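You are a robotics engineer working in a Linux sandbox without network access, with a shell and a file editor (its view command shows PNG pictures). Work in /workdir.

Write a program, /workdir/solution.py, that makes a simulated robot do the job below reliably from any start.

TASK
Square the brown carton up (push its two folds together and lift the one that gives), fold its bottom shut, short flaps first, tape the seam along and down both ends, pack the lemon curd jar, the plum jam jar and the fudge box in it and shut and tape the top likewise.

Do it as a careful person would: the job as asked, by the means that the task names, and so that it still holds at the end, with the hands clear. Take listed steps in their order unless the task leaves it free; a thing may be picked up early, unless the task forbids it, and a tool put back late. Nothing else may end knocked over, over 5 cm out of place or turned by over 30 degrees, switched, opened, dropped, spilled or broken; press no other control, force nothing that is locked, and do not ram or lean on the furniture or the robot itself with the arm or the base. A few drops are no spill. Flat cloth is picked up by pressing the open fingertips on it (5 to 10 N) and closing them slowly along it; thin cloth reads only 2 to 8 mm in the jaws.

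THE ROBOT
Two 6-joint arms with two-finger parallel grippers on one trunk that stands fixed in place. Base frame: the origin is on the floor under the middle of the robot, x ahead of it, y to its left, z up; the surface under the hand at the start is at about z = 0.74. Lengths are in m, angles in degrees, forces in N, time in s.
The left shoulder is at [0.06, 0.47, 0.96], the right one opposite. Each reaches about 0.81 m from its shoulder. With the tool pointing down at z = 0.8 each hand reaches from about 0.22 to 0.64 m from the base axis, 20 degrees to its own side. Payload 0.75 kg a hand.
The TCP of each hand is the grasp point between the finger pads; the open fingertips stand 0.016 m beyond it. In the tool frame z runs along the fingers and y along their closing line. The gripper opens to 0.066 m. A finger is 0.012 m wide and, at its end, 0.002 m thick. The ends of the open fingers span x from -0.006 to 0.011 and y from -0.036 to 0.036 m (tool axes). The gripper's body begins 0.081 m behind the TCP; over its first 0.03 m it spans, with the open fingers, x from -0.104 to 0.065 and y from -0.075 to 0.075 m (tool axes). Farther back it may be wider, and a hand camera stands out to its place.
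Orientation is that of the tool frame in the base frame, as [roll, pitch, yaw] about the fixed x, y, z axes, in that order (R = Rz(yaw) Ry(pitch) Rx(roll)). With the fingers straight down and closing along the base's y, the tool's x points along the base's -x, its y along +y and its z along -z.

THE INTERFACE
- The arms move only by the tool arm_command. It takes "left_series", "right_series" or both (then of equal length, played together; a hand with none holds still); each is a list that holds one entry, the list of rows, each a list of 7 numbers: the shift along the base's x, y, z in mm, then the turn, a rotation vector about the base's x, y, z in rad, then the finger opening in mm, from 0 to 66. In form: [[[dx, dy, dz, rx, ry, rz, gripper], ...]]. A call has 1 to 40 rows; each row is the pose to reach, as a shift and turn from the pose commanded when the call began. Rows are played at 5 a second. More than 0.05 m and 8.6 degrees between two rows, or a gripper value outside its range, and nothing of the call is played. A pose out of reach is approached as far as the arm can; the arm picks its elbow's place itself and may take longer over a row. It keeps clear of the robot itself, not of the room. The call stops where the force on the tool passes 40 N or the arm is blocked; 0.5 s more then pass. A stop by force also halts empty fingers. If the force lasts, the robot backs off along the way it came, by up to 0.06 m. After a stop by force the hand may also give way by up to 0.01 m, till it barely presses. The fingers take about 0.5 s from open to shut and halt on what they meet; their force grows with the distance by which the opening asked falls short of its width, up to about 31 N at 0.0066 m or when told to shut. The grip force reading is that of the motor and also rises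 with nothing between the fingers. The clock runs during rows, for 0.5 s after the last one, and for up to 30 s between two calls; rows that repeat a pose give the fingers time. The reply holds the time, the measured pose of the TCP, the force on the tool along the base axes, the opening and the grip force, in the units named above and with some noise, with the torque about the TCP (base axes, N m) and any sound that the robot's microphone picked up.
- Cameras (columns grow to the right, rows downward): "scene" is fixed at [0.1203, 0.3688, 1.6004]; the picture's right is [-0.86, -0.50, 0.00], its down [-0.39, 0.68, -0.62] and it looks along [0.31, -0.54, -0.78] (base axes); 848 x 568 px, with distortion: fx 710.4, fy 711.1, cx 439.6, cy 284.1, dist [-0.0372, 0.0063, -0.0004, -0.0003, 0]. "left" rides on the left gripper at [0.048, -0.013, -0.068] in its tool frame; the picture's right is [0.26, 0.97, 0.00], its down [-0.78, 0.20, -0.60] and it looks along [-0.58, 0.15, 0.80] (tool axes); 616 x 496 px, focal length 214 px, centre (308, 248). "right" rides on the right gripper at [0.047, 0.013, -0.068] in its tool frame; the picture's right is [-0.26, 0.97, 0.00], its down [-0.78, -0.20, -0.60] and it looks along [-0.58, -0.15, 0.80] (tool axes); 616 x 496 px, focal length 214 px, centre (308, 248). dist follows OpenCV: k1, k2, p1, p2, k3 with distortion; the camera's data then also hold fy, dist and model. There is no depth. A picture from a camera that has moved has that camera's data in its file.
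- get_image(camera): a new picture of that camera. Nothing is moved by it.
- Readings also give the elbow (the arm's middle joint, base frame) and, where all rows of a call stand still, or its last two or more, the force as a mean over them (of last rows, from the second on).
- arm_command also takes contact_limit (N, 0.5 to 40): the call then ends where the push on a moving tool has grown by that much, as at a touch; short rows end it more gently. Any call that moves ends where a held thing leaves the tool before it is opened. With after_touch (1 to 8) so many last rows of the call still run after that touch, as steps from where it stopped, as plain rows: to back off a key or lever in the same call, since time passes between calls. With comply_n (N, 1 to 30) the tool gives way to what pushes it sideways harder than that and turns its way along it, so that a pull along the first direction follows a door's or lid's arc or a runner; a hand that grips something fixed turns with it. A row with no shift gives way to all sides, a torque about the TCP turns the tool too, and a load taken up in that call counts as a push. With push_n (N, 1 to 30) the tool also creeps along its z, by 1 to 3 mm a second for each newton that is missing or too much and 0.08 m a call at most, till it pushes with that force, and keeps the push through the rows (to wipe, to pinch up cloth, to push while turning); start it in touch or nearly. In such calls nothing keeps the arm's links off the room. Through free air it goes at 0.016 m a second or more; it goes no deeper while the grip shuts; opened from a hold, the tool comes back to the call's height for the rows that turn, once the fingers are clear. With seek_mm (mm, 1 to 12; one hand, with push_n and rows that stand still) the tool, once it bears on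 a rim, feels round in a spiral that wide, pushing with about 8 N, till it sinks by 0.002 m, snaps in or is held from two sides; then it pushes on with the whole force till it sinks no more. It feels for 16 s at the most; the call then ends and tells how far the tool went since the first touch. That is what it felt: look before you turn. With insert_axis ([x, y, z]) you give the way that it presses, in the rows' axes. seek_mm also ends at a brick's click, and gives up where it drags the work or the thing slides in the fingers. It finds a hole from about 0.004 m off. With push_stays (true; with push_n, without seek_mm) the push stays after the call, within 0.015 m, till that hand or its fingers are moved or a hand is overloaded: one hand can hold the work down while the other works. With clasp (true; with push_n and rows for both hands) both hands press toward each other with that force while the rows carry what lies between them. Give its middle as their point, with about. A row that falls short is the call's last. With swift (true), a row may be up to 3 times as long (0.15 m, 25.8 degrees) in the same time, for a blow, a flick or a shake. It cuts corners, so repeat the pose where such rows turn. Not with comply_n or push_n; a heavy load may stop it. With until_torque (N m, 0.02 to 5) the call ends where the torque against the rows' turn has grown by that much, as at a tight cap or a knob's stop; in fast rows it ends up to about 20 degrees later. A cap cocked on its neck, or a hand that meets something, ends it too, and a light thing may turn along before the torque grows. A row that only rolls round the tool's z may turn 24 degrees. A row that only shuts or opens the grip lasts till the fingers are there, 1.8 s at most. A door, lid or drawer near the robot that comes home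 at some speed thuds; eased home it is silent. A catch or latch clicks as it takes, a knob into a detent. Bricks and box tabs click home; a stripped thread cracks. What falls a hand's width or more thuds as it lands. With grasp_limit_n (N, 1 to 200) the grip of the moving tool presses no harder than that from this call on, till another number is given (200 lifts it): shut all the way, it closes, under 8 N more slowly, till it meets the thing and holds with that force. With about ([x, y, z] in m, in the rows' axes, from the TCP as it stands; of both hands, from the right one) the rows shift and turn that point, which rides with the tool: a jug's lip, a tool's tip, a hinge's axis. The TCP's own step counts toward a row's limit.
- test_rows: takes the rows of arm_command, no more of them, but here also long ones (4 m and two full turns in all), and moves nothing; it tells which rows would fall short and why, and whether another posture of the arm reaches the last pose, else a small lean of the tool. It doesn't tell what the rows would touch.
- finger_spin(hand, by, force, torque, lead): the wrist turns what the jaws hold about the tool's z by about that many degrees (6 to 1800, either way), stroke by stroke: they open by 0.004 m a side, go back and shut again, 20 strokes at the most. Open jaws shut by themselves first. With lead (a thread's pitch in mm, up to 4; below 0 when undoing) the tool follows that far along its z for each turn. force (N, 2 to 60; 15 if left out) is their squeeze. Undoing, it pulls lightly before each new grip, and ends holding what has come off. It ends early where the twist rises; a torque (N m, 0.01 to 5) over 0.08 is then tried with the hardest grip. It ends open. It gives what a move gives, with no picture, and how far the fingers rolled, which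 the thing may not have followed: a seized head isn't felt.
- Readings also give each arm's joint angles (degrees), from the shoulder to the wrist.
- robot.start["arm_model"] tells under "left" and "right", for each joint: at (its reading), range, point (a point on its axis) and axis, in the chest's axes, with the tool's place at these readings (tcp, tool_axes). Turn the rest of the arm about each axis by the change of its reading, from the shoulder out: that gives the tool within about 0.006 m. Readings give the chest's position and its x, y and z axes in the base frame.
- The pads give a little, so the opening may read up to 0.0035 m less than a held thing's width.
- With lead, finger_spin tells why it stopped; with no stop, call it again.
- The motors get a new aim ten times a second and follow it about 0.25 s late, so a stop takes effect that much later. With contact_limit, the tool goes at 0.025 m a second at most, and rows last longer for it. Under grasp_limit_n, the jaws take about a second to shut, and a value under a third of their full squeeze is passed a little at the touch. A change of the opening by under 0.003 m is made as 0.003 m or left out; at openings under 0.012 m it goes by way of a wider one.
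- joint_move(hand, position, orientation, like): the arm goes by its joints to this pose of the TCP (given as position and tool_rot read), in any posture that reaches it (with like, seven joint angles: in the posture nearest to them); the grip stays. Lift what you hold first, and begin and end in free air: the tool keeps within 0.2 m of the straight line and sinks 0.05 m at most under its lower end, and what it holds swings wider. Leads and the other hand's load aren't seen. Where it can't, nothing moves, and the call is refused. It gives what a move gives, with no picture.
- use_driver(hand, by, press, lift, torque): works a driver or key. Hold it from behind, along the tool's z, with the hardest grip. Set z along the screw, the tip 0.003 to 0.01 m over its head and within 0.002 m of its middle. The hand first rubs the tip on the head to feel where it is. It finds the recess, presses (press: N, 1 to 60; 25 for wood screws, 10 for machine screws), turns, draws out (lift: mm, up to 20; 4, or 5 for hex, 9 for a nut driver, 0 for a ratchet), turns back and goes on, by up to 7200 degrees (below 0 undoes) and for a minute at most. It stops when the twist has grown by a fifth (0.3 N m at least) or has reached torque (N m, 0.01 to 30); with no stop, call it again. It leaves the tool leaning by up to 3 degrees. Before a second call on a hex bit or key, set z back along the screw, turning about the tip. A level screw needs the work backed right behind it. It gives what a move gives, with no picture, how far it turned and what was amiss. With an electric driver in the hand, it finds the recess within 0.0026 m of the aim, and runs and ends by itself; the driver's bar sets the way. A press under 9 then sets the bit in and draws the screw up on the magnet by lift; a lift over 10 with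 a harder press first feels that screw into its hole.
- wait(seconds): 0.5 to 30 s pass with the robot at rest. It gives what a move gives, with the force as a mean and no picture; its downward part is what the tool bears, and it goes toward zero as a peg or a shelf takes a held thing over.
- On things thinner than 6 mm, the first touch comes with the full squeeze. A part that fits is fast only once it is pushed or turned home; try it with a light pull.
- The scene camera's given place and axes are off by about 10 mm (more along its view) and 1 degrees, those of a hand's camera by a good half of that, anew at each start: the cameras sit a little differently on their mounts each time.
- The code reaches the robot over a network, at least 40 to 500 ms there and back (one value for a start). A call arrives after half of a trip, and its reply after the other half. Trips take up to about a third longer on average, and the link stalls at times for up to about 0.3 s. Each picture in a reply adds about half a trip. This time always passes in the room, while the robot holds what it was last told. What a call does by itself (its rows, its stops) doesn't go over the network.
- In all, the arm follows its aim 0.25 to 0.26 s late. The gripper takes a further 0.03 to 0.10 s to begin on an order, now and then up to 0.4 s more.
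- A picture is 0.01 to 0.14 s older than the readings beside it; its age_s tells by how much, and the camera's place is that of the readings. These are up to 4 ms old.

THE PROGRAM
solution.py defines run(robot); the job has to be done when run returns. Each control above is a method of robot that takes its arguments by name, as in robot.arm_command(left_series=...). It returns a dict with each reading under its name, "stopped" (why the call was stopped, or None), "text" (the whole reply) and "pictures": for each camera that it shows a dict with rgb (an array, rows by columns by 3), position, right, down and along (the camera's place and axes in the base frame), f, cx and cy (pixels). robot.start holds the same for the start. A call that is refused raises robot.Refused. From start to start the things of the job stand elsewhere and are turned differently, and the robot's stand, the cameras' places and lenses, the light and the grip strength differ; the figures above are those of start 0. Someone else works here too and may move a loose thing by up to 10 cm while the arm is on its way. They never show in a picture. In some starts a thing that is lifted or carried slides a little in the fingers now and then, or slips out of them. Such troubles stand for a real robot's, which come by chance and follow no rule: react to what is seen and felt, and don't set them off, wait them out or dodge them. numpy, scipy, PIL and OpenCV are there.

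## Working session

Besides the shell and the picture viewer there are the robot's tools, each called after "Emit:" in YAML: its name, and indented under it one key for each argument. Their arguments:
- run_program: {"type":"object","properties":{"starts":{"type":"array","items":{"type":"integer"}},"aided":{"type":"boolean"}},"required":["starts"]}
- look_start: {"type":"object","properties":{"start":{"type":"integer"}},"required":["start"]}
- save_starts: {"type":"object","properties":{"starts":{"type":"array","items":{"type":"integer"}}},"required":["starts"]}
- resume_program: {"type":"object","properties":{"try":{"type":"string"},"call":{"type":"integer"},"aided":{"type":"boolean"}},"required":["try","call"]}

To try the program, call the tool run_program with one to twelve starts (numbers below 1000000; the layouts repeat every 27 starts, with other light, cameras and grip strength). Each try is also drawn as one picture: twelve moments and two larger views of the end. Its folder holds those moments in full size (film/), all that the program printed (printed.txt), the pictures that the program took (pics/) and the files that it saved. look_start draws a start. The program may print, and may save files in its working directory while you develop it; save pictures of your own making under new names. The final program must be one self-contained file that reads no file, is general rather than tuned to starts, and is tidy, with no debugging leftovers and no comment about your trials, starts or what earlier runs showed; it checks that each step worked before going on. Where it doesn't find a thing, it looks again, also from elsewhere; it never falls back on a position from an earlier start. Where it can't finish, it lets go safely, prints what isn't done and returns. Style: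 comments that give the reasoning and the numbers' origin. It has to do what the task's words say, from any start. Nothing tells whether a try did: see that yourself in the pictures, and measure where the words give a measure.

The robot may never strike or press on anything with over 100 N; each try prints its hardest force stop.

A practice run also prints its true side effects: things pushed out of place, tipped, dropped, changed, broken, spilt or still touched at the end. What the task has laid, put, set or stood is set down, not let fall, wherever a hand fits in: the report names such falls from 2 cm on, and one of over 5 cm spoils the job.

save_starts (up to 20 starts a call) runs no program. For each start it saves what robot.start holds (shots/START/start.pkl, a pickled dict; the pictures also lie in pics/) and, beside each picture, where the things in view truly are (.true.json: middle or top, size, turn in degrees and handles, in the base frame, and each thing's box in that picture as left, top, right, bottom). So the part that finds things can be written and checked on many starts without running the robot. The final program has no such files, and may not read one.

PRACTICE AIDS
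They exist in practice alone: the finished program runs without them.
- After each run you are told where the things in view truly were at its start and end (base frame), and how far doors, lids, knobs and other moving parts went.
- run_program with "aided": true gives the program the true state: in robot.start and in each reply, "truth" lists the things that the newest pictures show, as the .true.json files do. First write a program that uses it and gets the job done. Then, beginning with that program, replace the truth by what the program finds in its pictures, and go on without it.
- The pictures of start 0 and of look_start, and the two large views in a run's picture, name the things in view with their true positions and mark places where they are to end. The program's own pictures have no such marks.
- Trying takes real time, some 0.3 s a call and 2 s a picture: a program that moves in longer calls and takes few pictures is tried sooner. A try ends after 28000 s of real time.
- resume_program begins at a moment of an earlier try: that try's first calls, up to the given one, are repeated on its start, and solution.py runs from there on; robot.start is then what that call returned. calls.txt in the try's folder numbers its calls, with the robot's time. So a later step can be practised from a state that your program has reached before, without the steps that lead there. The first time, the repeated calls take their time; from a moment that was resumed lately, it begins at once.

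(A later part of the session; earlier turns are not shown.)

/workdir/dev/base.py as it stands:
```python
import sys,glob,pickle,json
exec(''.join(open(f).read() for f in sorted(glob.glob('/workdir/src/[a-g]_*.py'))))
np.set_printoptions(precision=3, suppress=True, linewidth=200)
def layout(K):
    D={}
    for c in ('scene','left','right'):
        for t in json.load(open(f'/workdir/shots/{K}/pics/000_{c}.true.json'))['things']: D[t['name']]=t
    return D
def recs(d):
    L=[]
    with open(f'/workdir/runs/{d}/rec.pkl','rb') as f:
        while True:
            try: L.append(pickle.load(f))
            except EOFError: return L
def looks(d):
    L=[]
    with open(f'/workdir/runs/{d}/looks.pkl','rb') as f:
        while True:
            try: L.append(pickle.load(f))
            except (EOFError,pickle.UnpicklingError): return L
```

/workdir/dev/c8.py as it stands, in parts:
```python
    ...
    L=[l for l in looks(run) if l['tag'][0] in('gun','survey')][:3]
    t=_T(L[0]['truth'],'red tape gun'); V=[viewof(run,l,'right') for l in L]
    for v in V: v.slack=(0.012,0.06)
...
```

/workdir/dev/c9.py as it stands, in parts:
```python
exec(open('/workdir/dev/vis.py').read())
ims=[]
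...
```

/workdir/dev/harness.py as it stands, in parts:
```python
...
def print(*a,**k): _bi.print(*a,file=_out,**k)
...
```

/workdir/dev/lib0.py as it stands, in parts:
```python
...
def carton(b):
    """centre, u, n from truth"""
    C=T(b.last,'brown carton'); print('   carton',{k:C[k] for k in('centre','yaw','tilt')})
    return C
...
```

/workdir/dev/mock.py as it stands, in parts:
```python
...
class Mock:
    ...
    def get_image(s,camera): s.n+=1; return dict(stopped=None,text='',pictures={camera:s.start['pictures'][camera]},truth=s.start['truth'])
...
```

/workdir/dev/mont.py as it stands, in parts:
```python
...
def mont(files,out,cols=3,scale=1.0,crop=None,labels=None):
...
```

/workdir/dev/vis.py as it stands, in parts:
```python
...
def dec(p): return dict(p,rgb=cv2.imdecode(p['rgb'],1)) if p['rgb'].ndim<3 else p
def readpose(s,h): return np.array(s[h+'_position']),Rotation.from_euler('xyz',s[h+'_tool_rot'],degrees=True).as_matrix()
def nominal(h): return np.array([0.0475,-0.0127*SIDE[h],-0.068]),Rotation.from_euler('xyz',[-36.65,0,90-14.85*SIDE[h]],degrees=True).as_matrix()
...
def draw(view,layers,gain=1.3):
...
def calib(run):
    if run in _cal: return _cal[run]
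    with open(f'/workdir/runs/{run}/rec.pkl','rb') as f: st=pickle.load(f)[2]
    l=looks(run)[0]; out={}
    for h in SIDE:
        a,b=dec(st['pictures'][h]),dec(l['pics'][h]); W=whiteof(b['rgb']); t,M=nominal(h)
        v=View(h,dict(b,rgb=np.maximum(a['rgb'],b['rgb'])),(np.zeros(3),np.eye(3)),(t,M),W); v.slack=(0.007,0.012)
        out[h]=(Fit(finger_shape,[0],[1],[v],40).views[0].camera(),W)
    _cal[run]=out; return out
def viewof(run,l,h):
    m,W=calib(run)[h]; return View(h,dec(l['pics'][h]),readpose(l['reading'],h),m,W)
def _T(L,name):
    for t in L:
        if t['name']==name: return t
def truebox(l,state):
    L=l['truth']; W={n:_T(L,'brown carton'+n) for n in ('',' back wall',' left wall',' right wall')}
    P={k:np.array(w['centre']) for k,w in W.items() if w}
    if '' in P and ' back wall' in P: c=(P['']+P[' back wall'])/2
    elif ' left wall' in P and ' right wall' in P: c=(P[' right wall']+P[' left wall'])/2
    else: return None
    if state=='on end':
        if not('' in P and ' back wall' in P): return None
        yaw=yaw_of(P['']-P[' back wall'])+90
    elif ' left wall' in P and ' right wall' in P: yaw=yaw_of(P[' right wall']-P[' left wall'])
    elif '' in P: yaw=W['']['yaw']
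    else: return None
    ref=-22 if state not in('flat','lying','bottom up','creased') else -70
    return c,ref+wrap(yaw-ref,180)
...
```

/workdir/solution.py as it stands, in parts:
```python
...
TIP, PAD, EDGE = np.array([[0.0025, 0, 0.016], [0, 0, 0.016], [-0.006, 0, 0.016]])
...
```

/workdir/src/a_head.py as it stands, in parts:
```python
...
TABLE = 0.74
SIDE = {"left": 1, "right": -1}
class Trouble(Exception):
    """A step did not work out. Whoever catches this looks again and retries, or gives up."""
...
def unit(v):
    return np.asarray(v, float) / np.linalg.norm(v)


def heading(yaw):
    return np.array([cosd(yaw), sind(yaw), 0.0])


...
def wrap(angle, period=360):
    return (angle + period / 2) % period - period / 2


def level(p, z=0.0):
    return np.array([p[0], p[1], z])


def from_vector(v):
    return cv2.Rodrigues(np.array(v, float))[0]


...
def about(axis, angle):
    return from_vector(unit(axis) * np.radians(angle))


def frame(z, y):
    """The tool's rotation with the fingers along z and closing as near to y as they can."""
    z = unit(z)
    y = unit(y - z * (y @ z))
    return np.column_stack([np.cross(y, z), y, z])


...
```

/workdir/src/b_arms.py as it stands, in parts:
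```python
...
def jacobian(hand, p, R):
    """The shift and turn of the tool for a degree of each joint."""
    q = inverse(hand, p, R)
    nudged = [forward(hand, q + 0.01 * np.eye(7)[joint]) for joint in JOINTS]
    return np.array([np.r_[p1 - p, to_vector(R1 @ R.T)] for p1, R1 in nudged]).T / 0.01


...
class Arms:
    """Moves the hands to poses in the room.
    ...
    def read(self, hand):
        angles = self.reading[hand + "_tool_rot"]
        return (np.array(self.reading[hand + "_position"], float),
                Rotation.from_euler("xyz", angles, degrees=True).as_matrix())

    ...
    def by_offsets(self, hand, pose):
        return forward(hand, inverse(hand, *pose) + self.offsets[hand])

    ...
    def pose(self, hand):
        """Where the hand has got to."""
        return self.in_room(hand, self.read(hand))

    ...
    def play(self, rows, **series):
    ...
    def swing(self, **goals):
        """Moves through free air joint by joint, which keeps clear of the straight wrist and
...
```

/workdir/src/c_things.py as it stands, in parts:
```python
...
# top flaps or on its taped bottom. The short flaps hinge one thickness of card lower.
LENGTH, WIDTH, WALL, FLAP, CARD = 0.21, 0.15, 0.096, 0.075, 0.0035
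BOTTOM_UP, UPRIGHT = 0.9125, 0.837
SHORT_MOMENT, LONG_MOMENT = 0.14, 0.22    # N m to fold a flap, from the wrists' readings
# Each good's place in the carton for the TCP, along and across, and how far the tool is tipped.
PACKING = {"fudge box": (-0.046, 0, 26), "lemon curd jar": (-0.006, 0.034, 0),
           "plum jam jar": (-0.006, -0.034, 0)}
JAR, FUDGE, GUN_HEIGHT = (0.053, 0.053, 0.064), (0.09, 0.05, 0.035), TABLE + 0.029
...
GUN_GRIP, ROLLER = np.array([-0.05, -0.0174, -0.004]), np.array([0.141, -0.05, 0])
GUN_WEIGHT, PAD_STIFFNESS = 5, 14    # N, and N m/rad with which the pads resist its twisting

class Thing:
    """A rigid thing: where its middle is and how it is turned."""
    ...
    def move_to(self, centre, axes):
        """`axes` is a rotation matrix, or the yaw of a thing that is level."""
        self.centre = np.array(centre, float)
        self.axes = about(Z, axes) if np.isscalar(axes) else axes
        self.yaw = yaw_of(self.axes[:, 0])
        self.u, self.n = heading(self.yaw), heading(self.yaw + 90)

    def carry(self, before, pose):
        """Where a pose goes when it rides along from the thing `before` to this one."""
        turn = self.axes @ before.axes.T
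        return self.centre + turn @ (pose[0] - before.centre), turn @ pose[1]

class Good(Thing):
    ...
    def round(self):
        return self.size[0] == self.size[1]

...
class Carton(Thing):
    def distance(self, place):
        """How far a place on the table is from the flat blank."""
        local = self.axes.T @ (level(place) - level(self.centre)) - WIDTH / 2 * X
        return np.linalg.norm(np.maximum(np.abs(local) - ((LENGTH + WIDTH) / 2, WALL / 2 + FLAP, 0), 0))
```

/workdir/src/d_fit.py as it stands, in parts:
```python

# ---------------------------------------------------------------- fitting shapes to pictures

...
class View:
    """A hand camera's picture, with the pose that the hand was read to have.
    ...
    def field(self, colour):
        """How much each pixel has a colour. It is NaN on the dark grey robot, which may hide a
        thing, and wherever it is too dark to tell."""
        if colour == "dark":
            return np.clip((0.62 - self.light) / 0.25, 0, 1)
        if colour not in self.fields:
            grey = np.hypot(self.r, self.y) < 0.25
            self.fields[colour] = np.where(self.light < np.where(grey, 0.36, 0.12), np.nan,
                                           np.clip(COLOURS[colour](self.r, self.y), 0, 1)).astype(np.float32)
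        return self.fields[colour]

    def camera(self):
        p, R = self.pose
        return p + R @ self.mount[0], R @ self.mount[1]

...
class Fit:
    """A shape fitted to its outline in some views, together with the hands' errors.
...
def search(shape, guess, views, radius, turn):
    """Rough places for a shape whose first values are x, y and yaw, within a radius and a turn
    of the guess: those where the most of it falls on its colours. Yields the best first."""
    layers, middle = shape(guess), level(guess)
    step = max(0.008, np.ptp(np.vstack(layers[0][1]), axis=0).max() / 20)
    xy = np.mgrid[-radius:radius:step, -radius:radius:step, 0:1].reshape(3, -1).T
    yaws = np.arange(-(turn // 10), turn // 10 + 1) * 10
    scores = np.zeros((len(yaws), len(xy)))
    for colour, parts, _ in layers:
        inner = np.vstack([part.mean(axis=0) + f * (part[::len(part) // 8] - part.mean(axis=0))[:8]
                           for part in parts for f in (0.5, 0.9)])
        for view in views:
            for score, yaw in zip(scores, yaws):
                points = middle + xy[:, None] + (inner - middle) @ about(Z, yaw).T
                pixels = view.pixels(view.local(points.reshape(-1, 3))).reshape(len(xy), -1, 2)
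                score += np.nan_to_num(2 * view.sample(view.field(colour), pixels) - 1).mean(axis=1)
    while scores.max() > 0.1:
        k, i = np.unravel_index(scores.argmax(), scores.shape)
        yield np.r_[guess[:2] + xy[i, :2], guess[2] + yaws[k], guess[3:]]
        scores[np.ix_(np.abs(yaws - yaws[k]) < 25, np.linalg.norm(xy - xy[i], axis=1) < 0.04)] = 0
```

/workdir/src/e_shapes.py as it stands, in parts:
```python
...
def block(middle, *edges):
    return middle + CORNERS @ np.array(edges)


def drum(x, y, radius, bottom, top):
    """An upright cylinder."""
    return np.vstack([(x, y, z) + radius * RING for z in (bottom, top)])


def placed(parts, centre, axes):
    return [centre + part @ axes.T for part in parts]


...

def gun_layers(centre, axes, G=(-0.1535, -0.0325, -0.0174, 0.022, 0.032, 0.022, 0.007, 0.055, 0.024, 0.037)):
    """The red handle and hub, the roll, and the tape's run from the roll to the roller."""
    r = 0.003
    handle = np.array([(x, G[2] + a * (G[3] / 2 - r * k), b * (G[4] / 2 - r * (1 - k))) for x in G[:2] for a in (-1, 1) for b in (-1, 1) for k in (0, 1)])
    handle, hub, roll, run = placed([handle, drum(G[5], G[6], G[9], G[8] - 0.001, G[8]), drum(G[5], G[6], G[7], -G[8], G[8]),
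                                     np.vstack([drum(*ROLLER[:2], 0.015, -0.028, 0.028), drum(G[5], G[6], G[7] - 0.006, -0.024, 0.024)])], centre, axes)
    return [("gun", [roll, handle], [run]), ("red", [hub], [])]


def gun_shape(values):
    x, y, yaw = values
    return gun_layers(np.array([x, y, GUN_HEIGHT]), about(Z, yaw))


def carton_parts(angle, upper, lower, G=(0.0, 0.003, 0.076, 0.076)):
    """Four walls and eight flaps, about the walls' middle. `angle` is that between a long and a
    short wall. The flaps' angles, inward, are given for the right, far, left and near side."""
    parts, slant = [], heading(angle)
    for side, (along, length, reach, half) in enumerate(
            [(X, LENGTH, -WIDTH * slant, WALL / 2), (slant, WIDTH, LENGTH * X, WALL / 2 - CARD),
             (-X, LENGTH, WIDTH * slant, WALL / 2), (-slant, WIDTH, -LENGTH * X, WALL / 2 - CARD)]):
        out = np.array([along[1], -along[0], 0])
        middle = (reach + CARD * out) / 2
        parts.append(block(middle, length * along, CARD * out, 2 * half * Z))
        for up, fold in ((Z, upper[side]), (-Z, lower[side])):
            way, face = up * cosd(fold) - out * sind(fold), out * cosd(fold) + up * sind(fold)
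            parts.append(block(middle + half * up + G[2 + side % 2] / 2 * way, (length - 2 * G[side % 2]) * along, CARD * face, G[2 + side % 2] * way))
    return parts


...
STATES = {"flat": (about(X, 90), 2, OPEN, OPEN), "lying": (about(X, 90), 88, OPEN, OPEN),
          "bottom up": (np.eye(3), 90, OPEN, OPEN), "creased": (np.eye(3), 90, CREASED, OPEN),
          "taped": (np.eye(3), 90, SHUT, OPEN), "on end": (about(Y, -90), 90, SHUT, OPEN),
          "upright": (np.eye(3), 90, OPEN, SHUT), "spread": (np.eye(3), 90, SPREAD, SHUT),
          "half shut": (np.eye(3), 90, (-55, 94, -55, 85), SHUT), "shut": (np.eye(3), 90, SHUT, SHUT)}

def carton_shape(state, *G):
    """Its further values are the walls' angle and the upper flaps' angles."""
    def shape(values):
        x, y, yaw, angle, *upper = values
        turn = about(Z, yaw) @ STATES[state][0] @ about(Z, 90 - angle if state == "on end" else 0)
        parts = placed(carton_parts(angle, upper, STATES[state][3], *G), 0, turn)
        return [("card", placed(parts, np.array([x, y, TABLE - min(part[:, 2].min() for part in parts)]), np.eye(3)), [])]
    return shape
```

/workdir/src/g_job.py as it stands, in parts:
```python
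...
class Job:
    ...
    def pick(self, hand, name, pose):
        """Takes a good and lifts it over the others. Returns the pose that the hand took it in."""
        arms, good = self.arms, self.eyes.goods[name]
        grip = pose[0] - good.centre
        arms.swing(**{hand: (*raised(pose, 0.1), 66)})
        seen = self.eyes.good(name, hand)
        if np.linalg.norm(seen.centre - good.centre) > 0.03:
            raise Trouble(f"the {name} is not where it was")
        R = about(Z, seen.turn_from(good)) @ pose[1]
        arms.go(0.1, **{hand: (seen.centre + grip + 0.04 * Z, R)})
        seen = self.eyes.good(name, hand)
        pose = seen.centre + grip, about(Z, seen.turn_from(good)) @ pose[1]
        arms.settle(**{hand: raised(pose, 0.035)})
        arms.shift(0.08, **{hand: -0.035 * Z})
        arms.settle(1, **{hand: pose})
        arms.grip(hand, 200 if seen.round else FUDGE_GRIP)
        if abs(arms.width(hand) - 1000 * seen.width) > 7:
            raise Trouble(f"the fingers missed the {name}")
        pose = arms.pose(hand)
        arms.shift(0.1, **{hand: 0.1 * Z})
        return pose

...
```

View /workdir/v/a.png

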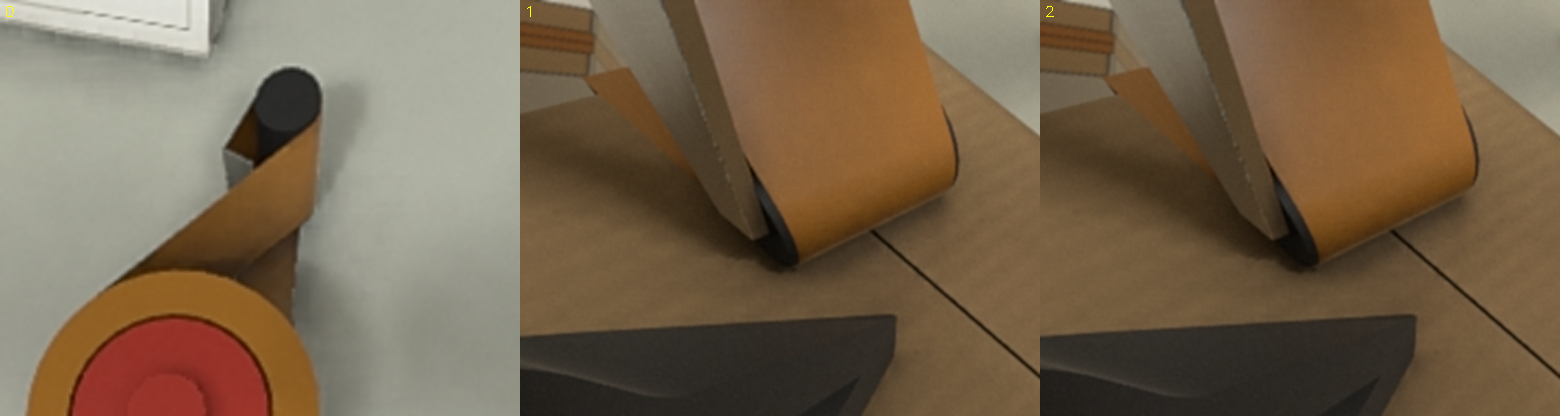

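```bash
cd /workdir && python3 - <<'EOF'
s=open('src/e_shapes.py').read()
a=s.index('def gun_layers('); b=s.index('def gun_shape(')
s=s[:a]+'''def gun_layers(centre, axes):
    """The roll and the handle, whose edges are rounded by 3 mm; and the red hub on the roll."""
    handle = np.array([(x, GUN_GRIP[1] + a * y, b * z) for x in (-0.1535, -0.0325)
                       for y, z in ((0.01, 0.013), (0.007, 0.016)) for a in (-1, 1) for b in (-1, 1)])
    run = np.vstack([drum(*ROLLER[:2], 0.015, -0.028, 0.028), drum(*ROLL, 0.046, -TAPE / 2, TAPE / 2)])
    roll, hub = drum(*ROLL, 0.0522, -TAPE / 2, TAPE / 2), drum(*ROLL, 0.036, TAPE / 2 - 0.001, TAPE / 2)
    handle, run, roll, hub = placed([handle, run, roll, hub], centre, axes)
    return [("gun", [roll, handle], [run]), ("red", [hub], [])]


def roller_layers(centre, axes):
    """The tape where it comes from the roll and goes round the roller, which it meets at 212
    degrees from the gun's x. It is cut into flat pieces; what lies beyond is left unsaid."""
    path = [ROLLER + ROLLER_RADIUS * heading(yaw) for yaw in range(212, 333, 30)]
    path = [path[0] + run * heading(122) for run in (0.11, 0.06)] + path
    hiding, *pieces = placed([block((a + b) / 2, b - a, TAPE * Z, 0.0001 * np.cross(unit(b - a), Z))
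                              for a, b in zip(path, path[1:])], centre, axes)
    return [("tape", pieces, [hiding])]


'''+s[b:]
s=s.replace("def carton_parts(angle, upper, lower, G=(0.0, 0.003, 0.076, 0.076)):","def carton_parts(angle, upper, lower):")
s=s.replace("            parts.append(block(middle + half * up + G[2 + side % 2] / 2 * way, (length - 2 * G[side % 2]) * along, CARD * face, G[2 + side % 2] * way))",
"            parts.append(block(middle + half * up + FLAP / 2 * way, (length - SLOTS[side % 2]) * along,\n                               CARD * face, FLAP * way))")
s=s.replace("def carton_shape(state, *G):","def carton_shape(state):").replace("STATES[state][3], *G)","STATES[state][3])")
open('src/e_shapes.py','w').write(s)
s=open('src/c_things.py').read()
s=s.replace("0.096, 0.075, 0.0035\n","0.096, 0.076, 0.0035\nSLOTS = 0.001, 0.006    # how much narrower than their walls the long and the short flaps are\n")
s=s.replace('''PACKING = {"fudge box": (-0.046, 0, 26), "lemon curd jar": (-0.006, 0.034, 0),
           "plum jam jar": (-0.006, -0.034, 0)}''','''PACKING = {"fudge box": (-0.046, 0, 26), "first jar": (-0.006, 0.034, 0), "second jar": (-0.006, -0.034, 0)}''')
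s=s.replace("GUN_WEIGHT, PAD","ROLL, ROLLER_RADIUS, TAPE = (0.0275, 0.0095), 0.0125, 0.048\nGUN_WEIGHT, PAD")
s=s.replace("level(self.centre)) - WIDTH / 2 * X","level(self.centre))")
open('src/c_things.py','w').write(s)
s=open('src/d_fit.py').read()
s=s.replace('''            self.fields[colour] = np.where(self.light < np.where(grey, 0.36, 0.12), np.nan,
''','''            self.fields[colour] = np.where(self.light < np.where(grey, 0.36, 0.12), 0 if colour == "tape" else np.nan,
''')
open('src/d_fit.py','w').write(s)
EOF
cat > src/f_eyes.py <<'EOF'


# ---------------------------------------------------------------- the eyes

# Where the hands look over the table from, as x, y of the left and of the right one, and the yaw
# of the right one. The turned wrists also bring out the joints' offsets.
LOOKOUTS = [(0.28, 0.12, 0.28, -0.36, 15), (0.47, 0.14, 0.44, -0.4, -20), (0.36, -0.02, 0.3, -0.74, -20)]
MATCH = 0.5    # the least score of a fit that is believed


class Eyes:
    """Finds the things with the hand cameras, and learns from that where the hands truly are."""

    def __init__(self, arms):
        self.arms = arms
        # A root of the covariance of both arms' joint offsets, in degrees.
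        self.joint_doubt = np.diag([1.0, 1, 1, 3, 3, 3] * 2)
        self.mounts, self.whites = {}, {}
        self.goods, self.gun, self.carton = {}, None, None
        self.gun_grip = None    # the gun's middle and axes, in tool axes

    def shoot(self, hand):
        return hand, self.arms.robot.get_image(camera=hand)["pictures"][hand], self.arms.read(hand)

    def develop(self, shots):
        return [View(hand, picture, read, self.mounts[hand], self.whites[hand]) for hand, picture, read in shots]

    def views(self, *hands):
        return self.develop([self.shoot(hand) for hand in hands])

    def calibrate(self, shots):
        """Takes each camera's white from the table, and its place on the hand from where it shows
        the open fingers. They alone are dark in all of its pictures."""
        for hand in SIDE:
            pictures = [picture for taken_by, picture, _ in shots if taken_by == hand]
            pixels = pictures[-1]["rgb"].reshape(-1, 3).astype(np.float32)
            self.whites[hand] = np.median(pixels[pixels[:, 1] >= np.percentile(pixels[:, 1], 60)], axis=0)
            (p, R), given = next(read for taken_by, _, read in shots if taken_by == hand), pictures[0]
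            mount = R.T @ (given["position"] - p), R.T @ np.column_stack([given[k] for k in ("right", "down", "along")])
            brightest = np.max([picture["rgb"] for picture in pictures], axis=0)
            view = View(hand, dict(given, rgb=brightest), (0 * Z, np.eye(3)), mount, self.whites[hand])
            view.slack = 0.007, 0.012
            fit = max((Fit(finger_shape, [0], [1], [view], reach) for reach in (20, 40)), key=lambda fit: fit.score)
            self.mounts[hand] = fit.views[0].camera() if fit.score > 0 else mount

    def reckon(self, views):
        """Gives the views the poses and the slack that follow from what is known of the joints."""
        for view in views:
            view.pose = self.arms.by_offsets(view.hand, view.read)
            view.joint_slack = jacobian(view.hand, *view.pose) @ np.split(self.joint_doubt, 2)[view.hand == "right"]
            view.slack = 0.0025, 0.014
        return views

    def learn(self, fit):
        """Takes over what a fit says about the hands. The offsets stay a little in doubt, since
        they also stand for the joints' play."""
        arms, (change, covariance) = self.arms, fit.joints
        for hand, part in zip(SIDE, np.split(self.joint_doubt @ change, 2)):
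            arms.offsets[hand][JOINTS] += part
        self.joint_doubt = np.linalg.cholesky(self.joint_doubt @ covariance @ self.joint_doubt.T + 0.02 * np.eye(12))
        for view in fit.views:
            p, R = arms.by_offsets(view.hand, view.read)
            if np.array_equal(view.read[0], arms.read(view.hand)[0]):
                arms.error[view.hand] = view.pose[0] - p, view.pose[1] @ R.T

    @staticmethod
    def match(shape, guess, spread, views, radius=0, turn=0, allowed=lambda values: True):
        """The best fit at the guess or, failing that, within a radius and a turn of it; or None."""
        best, guess = None, np.array(guess, float)
        for rough in itertools.chain([guess], itertools.islice(search(shape, guess, views, radius, turn), 5) if radius else ()):
            for reach in (14, 30, 60):
                fit = Fit(shape, rough, spread, views, reach)
                if allowed(fit.values) and fit.score > (best.score if best else MATCH):
                    best = fit
                if best and best.score > 0.8:
                    return best
            if best:
                break
        return best

    def find(self, shape, guess, spread, views, *where):
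        fit = self.match(shape, guess, spread, self.reckon(views), *where)
        if fit:
            self.learn(fit)
        return fit

    # ------------------------------------------------------------ finding in given views

    def match_carton(self, state, views, guess, radius, turn):
        _, angle, upper, _ = STATES[state]
        # Flaps stand still until they are first folded; shut ones are held.
        flaps = [1 if state in ("flat", "lying") or fold == 90 else 8 if fold else 3 for fold in upper]
        spread = [0.03, 0.03, 10, 1 if state == "flat" else 5 if state in ("lying", "bottom up") else 2, *flaps]
        return self.match(carton_shape(state), [*guess, angle, *upper], spread, self.reckon(views), radius, turn)

    def take_carton(self, state, fit):
        self.learn(fit)
        self.carton = Carton(level(fit.values), fit.values[2])
        self.carton.state, self.carton.angle, self.carton.flaps = state, fit.values[3], fit.values[4:]

    def find_gun(self, views, guess, radius, turn):
        fit = self.find(gun_shape, guess, [0.03, 0.03, 10], views, radius, turn)
        if fit:
            self.gun = Thing(level(fit.values, GUN_HEIGHT), fit.values[2])
        return fit

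    def find_good(self, name, views, guess, radius, foot=TABLE):
        """The jars are alike but for their contents, so each is the one that the other is not."""
        shape, size = (fudge_shape, FUDGE) if name == "fudge box" else (jar_shape, JAR)
        taken = [good.centre[:2] for key, good in self.goods.items() if key != name]
        fit = self.find(lambda values: shape(values, foot), guess, [0.03, 0.03, 20], views, radius, 90 * (size == FUDGE),
                        lambda values: all(np.linalg.norm(values[:2] - other) > 0.035 for other in taken))
        if fit:
            self.goods[name] = Good(level(fit.values, foot + size[2] / 2), fit.values[2], size)
        return fit

    # ------------------------------------------------------------ looking over the table

    def look_from(self, lookout):
        self.arms.swing(**{hand: (np.array([x, y, 1.13]), about(Z, -SIDE[hand] * lookout[4]) @ frame(-Z, Y), 66)
                           for hand, (x, y) in zip(SIDE, (lookout[:2], lookout[2:4]))})
        return [self.shoot(hand) for hand in SIDE]

    def survey(self):
        """Finds all the things at the start, anywhere within the arms' reach."""
        shots = [(hand, self.arms.robot.start["pictures"][hand], self.arms.read(hand)) for hand in SIDE]
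        for lookouts in (LOOKOUTS[:2], LOOKOUTS[2:]):
            for lookout in lookouts:
                shots += self.look_from(lookout)
            self.calibrate(shots)
            views = self.develop(shots)
            fit = None if self.carton else self.match_carton("flat", views, (0.45, -0.2, -90), 0.3, 90)
            if fit:
                self.take_carton("flat", fit)
            if not self.gun:
                self.find_gun(views, (0.45, -0.45, 0), 0.3, 180)
            for name in PACKING:
                if name not in self.goods:
                    self.find_good(name, views, (0.5, 0, 0), 0.4)
            if self.carton and self.gun and len(self.goods) == len(PACKING):
                return
        raise Trouble("the carton, the gun and the three goods are not all to be seen")

    # ------------------------------------------------------------ looking again, from where the hands are

    @staticmethod
    def expect(name, before, now):
        if np.linalg.norm(level(now.centre - before.centre)) > 0.035 or abs(now.turn_from(before)) > 20:
            raise Trouble(f"the {name} is not where it was")
        return now

    def box(self, state, *hands):
        before = self.carton
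        fit = self.match_carton(state, self.views(*hands), before.values, 0.12, 30)
        if not fit:
            raise Trouble(f"the carton is not seen to be {state}")
        self.take_carton(state, fit)
        return self.expect("carton", before, self.carton)

    def good(self, name, hand, foot=TABLE):
        before = self.goods[name]
        if not self.find_good(name, self.views(hand), before.values, 0.12, foot):
            raise Trouble(f"the {name} is not to be seen")
        return self.expect(name, before, self.goods[name])

    def gun_on_table(self):
        before = self.gun
        if not self.find_gun(self.views("right"), before.values, 0.12, 30):
            raise Trouble("the gun is not to be seen")
        return self.expect("gun", before, self.gun)

    def gun_in_hand(self):
        """Measures how the gun sits in the fingers. It can slide and turn in the pads' plane."""
        offset, turn = self.gun_grip
        view, = self.views("right")
        view.pose, view.slack = (0 * Z, np.eye(3)), (0.0005, 0.003)

        def grip(values):
            axes = from_vector(values[3:]) @ turn
            return values[:3] + axes @ turn.T @ offset, axes
        fit = self.match(lambda values: gun_layers(*grip(values)), np.zeros(6), [0.008, 0.002, 0.008, 0.03, 0.15, 0.03], [view])
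        if not fit:
            raise Trouble("the gun is not seen in the fingers")
        self.gun_grip = grip(fit.values)

    def roller(self):
        """How far the roller is from where it is reckoned to be, by the left camera; or None."""
        (p, R), (offset, turn), (view,) = self.arms.pose("right"), self.gun_grip, self.views("left")
        view.pose = self.arms.pose("left")
        fit = self.match(lambda v: roller_layers(p + R @ offset + v[:3], R @ turn @ from_vector(v[3:])),
                         np.zeros(6), [0.015] * 3 + [0.003] * 3, [view])
        return fit and fit.values[:3]
EOF
python3 - <<'EOF'
s=open('/workdir/src/c_things.py').read()
s=s.replace('''        self.u, self.n = heading(self.yaw), heading(self.yaw + 90)
''','''        self.u, self.n = heading(self.yaw), heading(self.yaw + 90)
        self.values = *self.centre[:2], self.yaw

    def turn_from(self, other):
        return wrap(self.yaw - other.yaw)
''')
open('/workdir/src/c_things.py','w').write(s)
EOF
cat > dev/c10.py <<'EOF'
# offline: survey + goods + gun in hand + roller on the recorded looks
exec(open('/workdir/dev/vis.py').read())
import time,types
ims=[];lab=[]
_m=Eyes.match
def spy(shape,guess,spread,views,*a):
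    t0=time.time(); f=_m(shape,guess,spread,views,*a); global LAST; LAST=(f,shape,views,time.time()-t0,guess); return f
Eyes.match=staticmethod(spy)
def rep(tag,t,show=False):
    f,sh,V,dt,g=LAST
    if f: print(tag,'score %.2f'%f.score,f.tally.tolist(),'sur %.0f'%f.surprise,'d',t(f) if t else '','dt %.1f'%dt)
    else: print(tag,'NOT FOUND dt %.1f'%dt)
    if show or not f or f.score<0.65: ims.append(draw(f.views[-1],sh(f.values)) if f else draw(V[-1],sh(np.array(g,float)))); lab.append(str(tag))
for run in sys.argv[1:]:
    with open(f'/workdir/runs/{run}/rec.pkl','rb') as f: st=pickle.load(f)[2]
    st['pictures']={c:dec(p) for c,p in st['pictures'].items()}
    rob=types.SimpleNamespace(start=st); A=Arms(rob); E=Eyes(A); L=looks(run)
    def shoot(h): return h,dec(l['pics'][h]),A.read(h)
    E.shoot=shoot
    def dif(name):
        t=_T(l['truth'],name) or _T(st['truth'],name)
        return lambda f:(np.round(1000*(f.values[:2]-t['centre'][:2])).tolist(),round(wrap(f.values[2]-t['yaw'],180)) if 'jar' not in name else 0) if t else None
    l=L[0]; shots=[(h,st['pictures'][h],A.read(h)) for h in SIDE]; A.reading=l['reading']; shots+=[shoot(h) for h in SIDE]
    E.calibrate(shots); V=E.develop(shots)
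    f=E.match_carton('flat',V,(0.45,-0.2,-90),0.3,90); tb=truebox(l,'flat') or truebox(st,'flat'); rep((run,'flat'),tb and (lambda f:(np.round(1000*(f.values[:2]-tb[0][:2])).tolist(),round(wrap(f.values[2]-tb[1]),1))))
    if f: E.take_carton('flat',f)
    E.find_gun(V,(0.45,-0.45,0),0.3,180); rep('  gun',dif('red tape gun'))
    for n in PACKING:
        f=E.find_good(n,V,(0.5,0,0),0.4)
        tn=n if n=='fudge box' or not f else min(('lemon curd jar','plum jam jar'),key=lambda k:np.linalg.norm((_T(l['truth'],k) or _T(st['truth'],k) or {'centre':[9,9]})['centre'][:2]-f.values[:2]))
        rep('  '+n,dif(tn))
    if len(sys.argv)>3: continue
    R=about(Y,-47)@np.diag([1,-1,-1.])
    for i,l in enumerate(L[1:],1):
        A.reading=l['reading']; tag=l['tag']
        try:
            if tag[0] in('good','packed'):
                t=_T(l['truth'],tag[1]); n=tag[1] if tag[1]=='fudge box' else 'first jar'
                if not t: continue
                E.goods={}; E.find_good(n,E.views(next(iter(l['pics']))),(t['centre'][0]+0.01,t['centre'][1]-0.01,t['yaw']+5),0.1,TABLE+2*CARD*(tag[0]=='packed')); rep((i,*tag),dif(tag[1]),i in(2,48,52))
            elif tag[0]=='gun': E.gun_on_table(); rep((i,*tag),dif('red tape gun'))
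            elif tag[0]=='held':
                E.gun_grip=(R@-GUN_GRIP,R); E.gun_in_hand(); rep((i,*tag),lambda f:np.round(f.values*([1000]*3+[57]*3),1),True)
            elif tag[0]=='box' or tag[0]=='roller' and L[i-1]['tag'][0]=='held':
                tb=truebox(l,tag[1])
                if not tb: continue
                f=E.match_carton(tag[1],E.views(*[h for h in SIDE if h in l['pics'] and (tag[0]=='box' or h=='left')]),(tb[0][0]+0.008,tb[0][1]-0.008,tb[1]+3),0.1,30)
                rep((i,*tag),lambda f:(np.round(1000*(f.values[:2]-tb[0][:2])).tolist(),round(wrap(f.values[2]-tb[1]),1)))
                if f: E.take_carton(tag[1],f)
            elif tag[0]=='roller' and L[i-3]['tag'][0]=='held':
                E.roller(); rep((i,*tag),lambda f:np.round(f.values[:3]*1000),True)
        except Trouble as e: print(i,tag,e); rep((i,*tag),None)
    print(A.offsets)
mont(ims[:16],'v/a.png',4,0.64,labels=lab[:16])
EOF
python3 dev/c10.py 070_start4
```

```text
('070_start4', 'flat') score 0.84 [[135, 137], [460, 470], [286, 288], [426, 432]] sur 28 d ([4.0, -2.0], np.float64(-0.9)) dt 1.2
  gun score 0.81 [[0, 0], [277, 291], [16, 17], [324, 335]] sur 14 d ([8.0, 13.0], -1) dt 0.2
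  fudge box NOT FOUND dt 1.0
  first jar score 0.85 [[54, 54], [15, 17], [54, 54], [0, 0]] sur 9 d ([-2.0, 10.0], 0) dt 0.4
  second jar score 0.88 [[54, 54], [47, 49], [56, 56], [1, 1]] sur 5 d ([3.0, 10.0], 0) dt 0.6
(1, 'good', 'plum jam jar') score 0.81 [[46, 46]] sur 4 d ([-1.0, 3.0], 0) dt 0.0
(2, 'good', 'plum jam jar') score 0.83 [[48, 48]] sur 0 d ([1.0, 0.0], 0) dt 0.0
(3, 'good', 'plum jam jar') score 0.83 [[48, 48]] sur 0 d ([4.0, 3.0], 0) dt 0.0
(4, 'good', 'lemon curd jar') score 0.82 [[48, 48]] sur 1 d ([2.0, 2.0], 0) dt 0.0
(5, 'good', 'lemon curd jar') score 0.83 [[49, 49]] sur 1 d ([4.0, -0.0], 0) dt 0.0
(6, 'good', 'lemon curd jar') score 0.83 [[48, 48]] sur 0 d ([2.0, 0.0], 0) dt 0.0
(7, 'good', 'fudge box') score 0.90 [[120, 120]] sur 6 d ([-2.0, 1.0], -1) dt 0.0
(8, 'good', 'fudge box') score 0.90 [[96, 96]] sur 2 d ([-3.0, -2.0], -1) dt 0.0
(9, 'good', 'fudge box') score 0.90 [[96, 96]] sur 1 d ([-5.0, 1.0], 0) dt 0.0
(10, 'good', 'fudge box') score 0.90 [[90, 90]] sur 0 d ([-0.0, -1.0], 0) dt 0.0
(11, 'good', 'fudge box') score 0.91 [[108, 108]] sur 0 d ([0.0, -4.0], 0) dt 0.0
(12, 'good', 'fudge box') score 0.87 [[69, 69]] sur 1 d ([-0.0, 8.0], 0) dt 0.0
(16, 'box', 'lying') score 0.74 [[249, 294], [330, 332]] sur 6 d ([-2.0, -1.0], np.float64(-0.6)) dt 0.6
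(17, 'box', 'lying') score 0.86 [[120, 126], [221, 226]] sur 5 d ([1.0, -5.0], np.float64(-1.1)) dt 0.2
(20, 'box', 'bottom up') score 0.89 [[223, 229], [225, 231]] sur 2 d ([-4.0, 1.0], np.float64(0.7)) dt 0.2
(21, 'box', 'creased') score 0.76 [[202, 219], [249, 265]] sur 4 d ([-7.0, -1.0], np.float64(0.9)) dt 0.6
(22, 'box', 'creased') score 0.77 [[357, 383]] sur 1 d ([-3.0, 0.0], np.float64(0.9)) dt 0.4
(23, 'box', 'creased') score 0.87 [[447, 461], [403, 417]] sur 5 d ([-2.0, -3.0], np.float64(0.5)) dt 0.2
(24, 'gun') score 0.86 [[308, 319]] sur 3 d ([-5.0, 3.0], 0) dt 0.1
(25, 'gun') score 0.54 [[276, 322]] sur 3 d ([-6.0, 6.0], 1) dt 0.2
(26, 'held') score 0.76 [[159, 169]] sur 4 d [14.7  0.5 -3.3 -1.  -3.2 -0.1] dt 0.2
(27, 'roller', 'taped') score 0.66 [[188, 208]] sur 4 d ([-8.0, -9.0], np.float64(-1.6)) dt 0.4
(29, 'roller', 'taped') NOT FOUND dt 0.2
(32, 'gun') score 0.84 [[319, 333]] sur 1 d ([-5.0, 5.0], 0) dt 0.1
(33, 'box', 'taped') score 0.67 [[196, 221], [345, 380]] sur 5 d ([-9.0, -3.0], np.float64(-0.2)) dt 0.6
(36, 'box', 'on end') NOT FOUND dt 3.2
(39, 'box', 'upright') score 0.82 [[111, 133], [338, 339]] sur 4 d ([-7.0, -3.0], np.float64(0.6)) dt 0.1
(40, 'box', 'spread') score 0.87 [[163, 176], [262, 262]] sur 6 d ([-5.0, -2.0], np.float64(0.9)) dt 0.2
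(41, 'good', 'fudge box') score 0.90 [[97, 97]] sur 1 d ([0.0, 8.0], 1) dt 0.0
(42, 'good', 'fudge box') score 0.90 [[99, 99]] sur 2 d ([-0.0, 8.0], 0) dt 0.0
(43, 'box', 'spread') NOT FOUND dt 1.8
(44, 'packed', 'fudge box') score 0.79 [[38, 38]] sur 0 d ([-5.0, -1.0], 2) dt 0.0
(45, 'good', 'lemon curd jar') score 0.83 [[52, 52]] sur 3 d ([4.0, 7.0], 0) dt 0.0
(46, 'good', 'lemon curd jar') score 0.83 [[49, 49]] sur 1 d ([5.0, 6.0], 0) dt 0.0
(47, 'box', 'spread') score 0.94 [[173, 173]] sur 2 d ([-1.0, 3.0], np.float64(1.4)) dt 0.1
(48, 'packed', 'lemon curd jar') score 0.82 [[47, 47]] sur 2 d ([-1.0, 3.0], 0) dt 0.0
(49, 'good', 'plum jam jar') score 0.82 [[48, 48]] sur 2 d ([9.0, 4.0], 0) dt 0.0
(50, 'good', 'plum jam jar') score 0.83 [[50, 50]] sur 0 d ([8.0, 3.0], 0) dt 0.0
(51, 'box', 'spread') score 0.90 [[199, 201]] sur 6 d ([-3.0, -1.0], np.float64(1.0)) dt 0.1
(52, 'packed', 'plum jam jar') score 0.83 [[53, 53]] sur 2 d ([2.0, -1.0], 0) dt 0.0
(53, 'box', 'spread') score 0.76 [[156, 166], [196, 213]] sur 3 d ([-3.0, -3.0], np.float64(1.3)) dt 0.5
(54, 'box', 'half shut') score 0.91 [[396, 403]] sur 4 d ([-6.0, -10.0], np.float64(0.5)) dt 0.1
(55, 'gun') score 0.87 [[325, 336]] sur 2 d ([-4.0, -9.0], -4) dt 0.1
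(56, 'gun') score 0.61 [[281, 320]] sur 2 d ([-7.0, 4.0], 1) dt 0.2
(57, 'held') score 0.78 [[156, 164]] sur 5 d [17.   0.7 -3.6 -0.7 -2.3  0.1] dt 0.2
(58, 'roller', 'shut') score 0.81 [[234, 246]] sur 3 d ([-4.0, -8.0], np.float64(-1.4)) dt 0.2
(60, 'roller', 'shut') NOT FOUND dt 0.1
(63, 'gun') score 0.84 [[319, 334]] sur 1 d ([-7.0, 2.0], 0) dt 0.1
{'left': array([-0.271,  0.665,  0.   , -0.32 ,  0.963, -0.341,  0.785]), 'right': array([-0.124, -0.243,  0.   ,  1.744,  0.285, -1.589, -1.906])}
```

View /workdir/v/a.png

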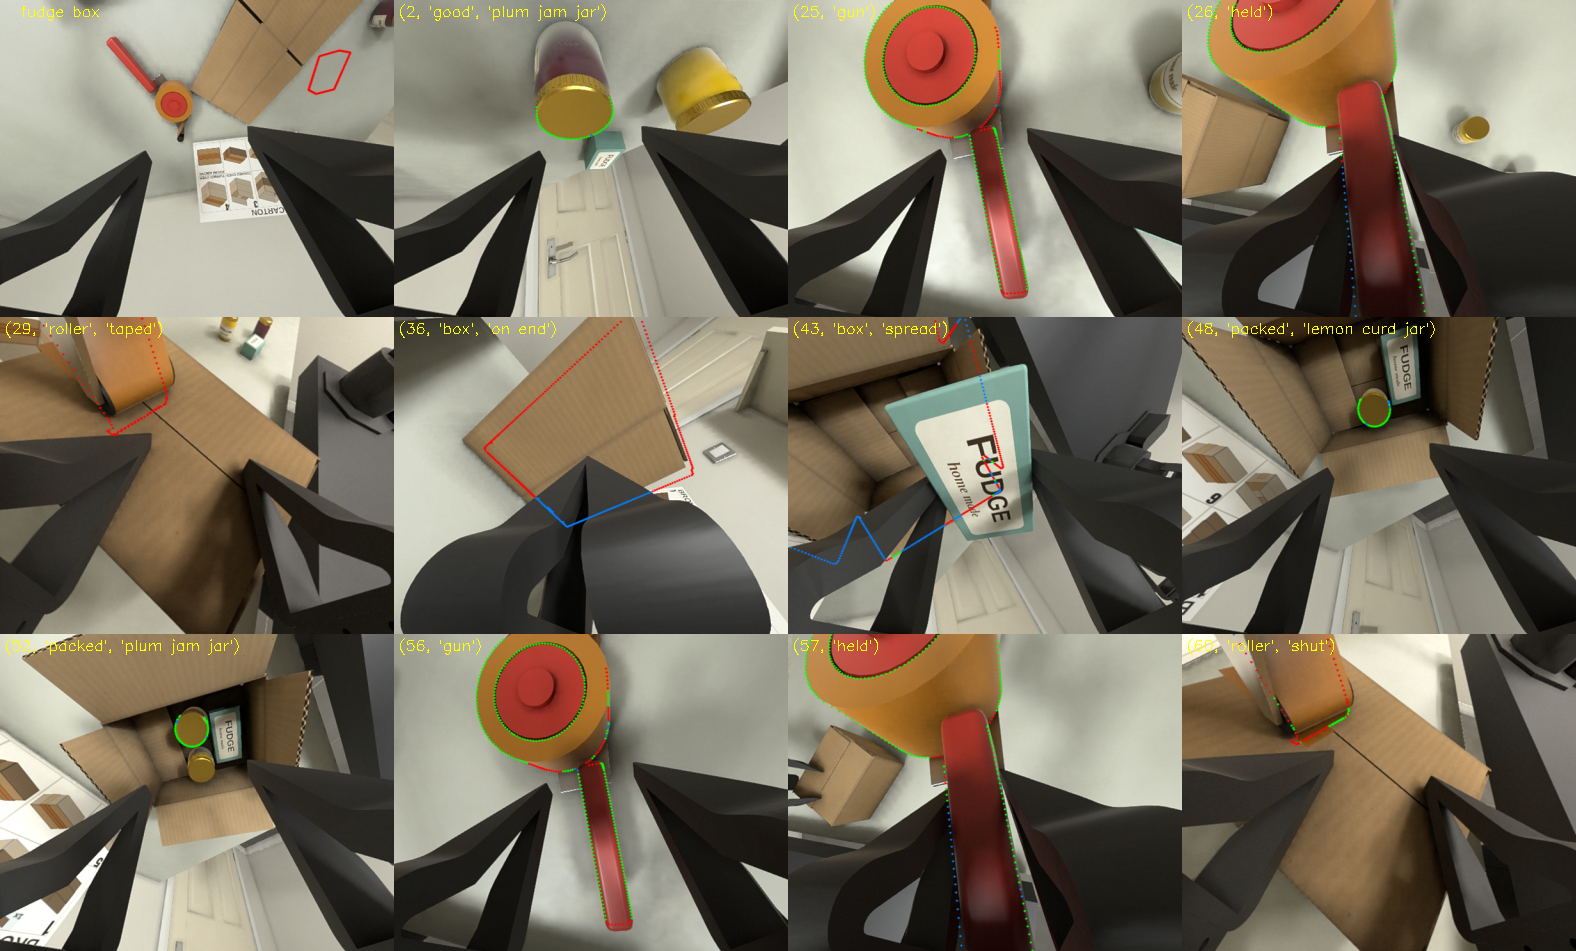

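```bash
cd /workdir && sed -i 's/np.nan_to_num(2 \* view.sample(view.field(colour), pixels) - 1).mean(axis=1)/np.nan_to_num(view.sample(view.field(colour), pixels)).mean(axis=1)/' src/d_fit.py && cat > dev/c11.py <<'EOF'
exec(open('/workdir/dev/vis.py').read())
ims=[]
for run,i in (('070_start4',29),('070_start4',60),('070_start11',31),('070_start11',33)):
    v=viewof(run,looks(run)[i],'left'); c=lambda a:cv2.cvtColor(np.clip(np.nan_to_num(a)*255,0,255).astype(np.uint8),cv2.COLOR_GRAY2BGR)[:240,:400]
    ims+=[v.rgb[:240,:400,::-1].astype(np.uint8),c(v.r*2),c(v.y),c(v.field('tape'))]
    for p in ((100,30),(160,20),(190,40),(200,90),(190,120),(300,100),(330,300)): print(p,'%.2f %.2f %.2f'%(v.r[p[1],p[0]],v.y[p[1],p[0]],v.light[p[1],p[0]]),end=' | ')
    print()
mont(ims,'v/a.png',4,1)
EOF
python3 dev/c11.py
```

```text
(100, 30) 0.04 0.03 0.75 | (160, 20) 0.25 0.20 0.84 | (190, 40) 0.31 0.33 0.88 | (200, 90) 0.33 0.41 0.93 | (190, 120) 0.37 0.64 0.87 | (300, 100) 0.17 0.23 0.84 | (330, 300) 0.20 0.28 0.45 | 
(100, 30) 0.02 -0.02 1.04 | (160, 20) 0.23 0.16 0.72 | (190, 40) 0.28 0.29 0.79 | (200, 90) 0.31 0.38 0.82 | (190, 120) 0.36 0.58 0.79 | (300, 100) 0.18 0.23 0.87 | (330, 300) 0.20 0.24 0.64 | 
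(100, 30) 0.27 0.25 0.83 | (160, 20) 0.31 0.39 0.98 | (190, 40) 0.17 0.22 1.00 | (200, 90) 0.37 0.60 0.95 | (190, 120) 0.41 0.85 0.62 | (300, 100) 0.06 0.06 0.92 | (330, 300) 0.18 0.22 0.66 | 
(100, 30) 0.17 0.22 0.95 | (160, 20) 0.16 0.21 0.96 | (190, 40) 0.18 0.21 0.95 | (200, 90) 0.18 0.22 0.95 | (190, 120) 0.17 0.23 0.82 | (300, 100) 0.18 0.24 0.85 | (330, 300) 0.22 0.35 0.29 | 
```

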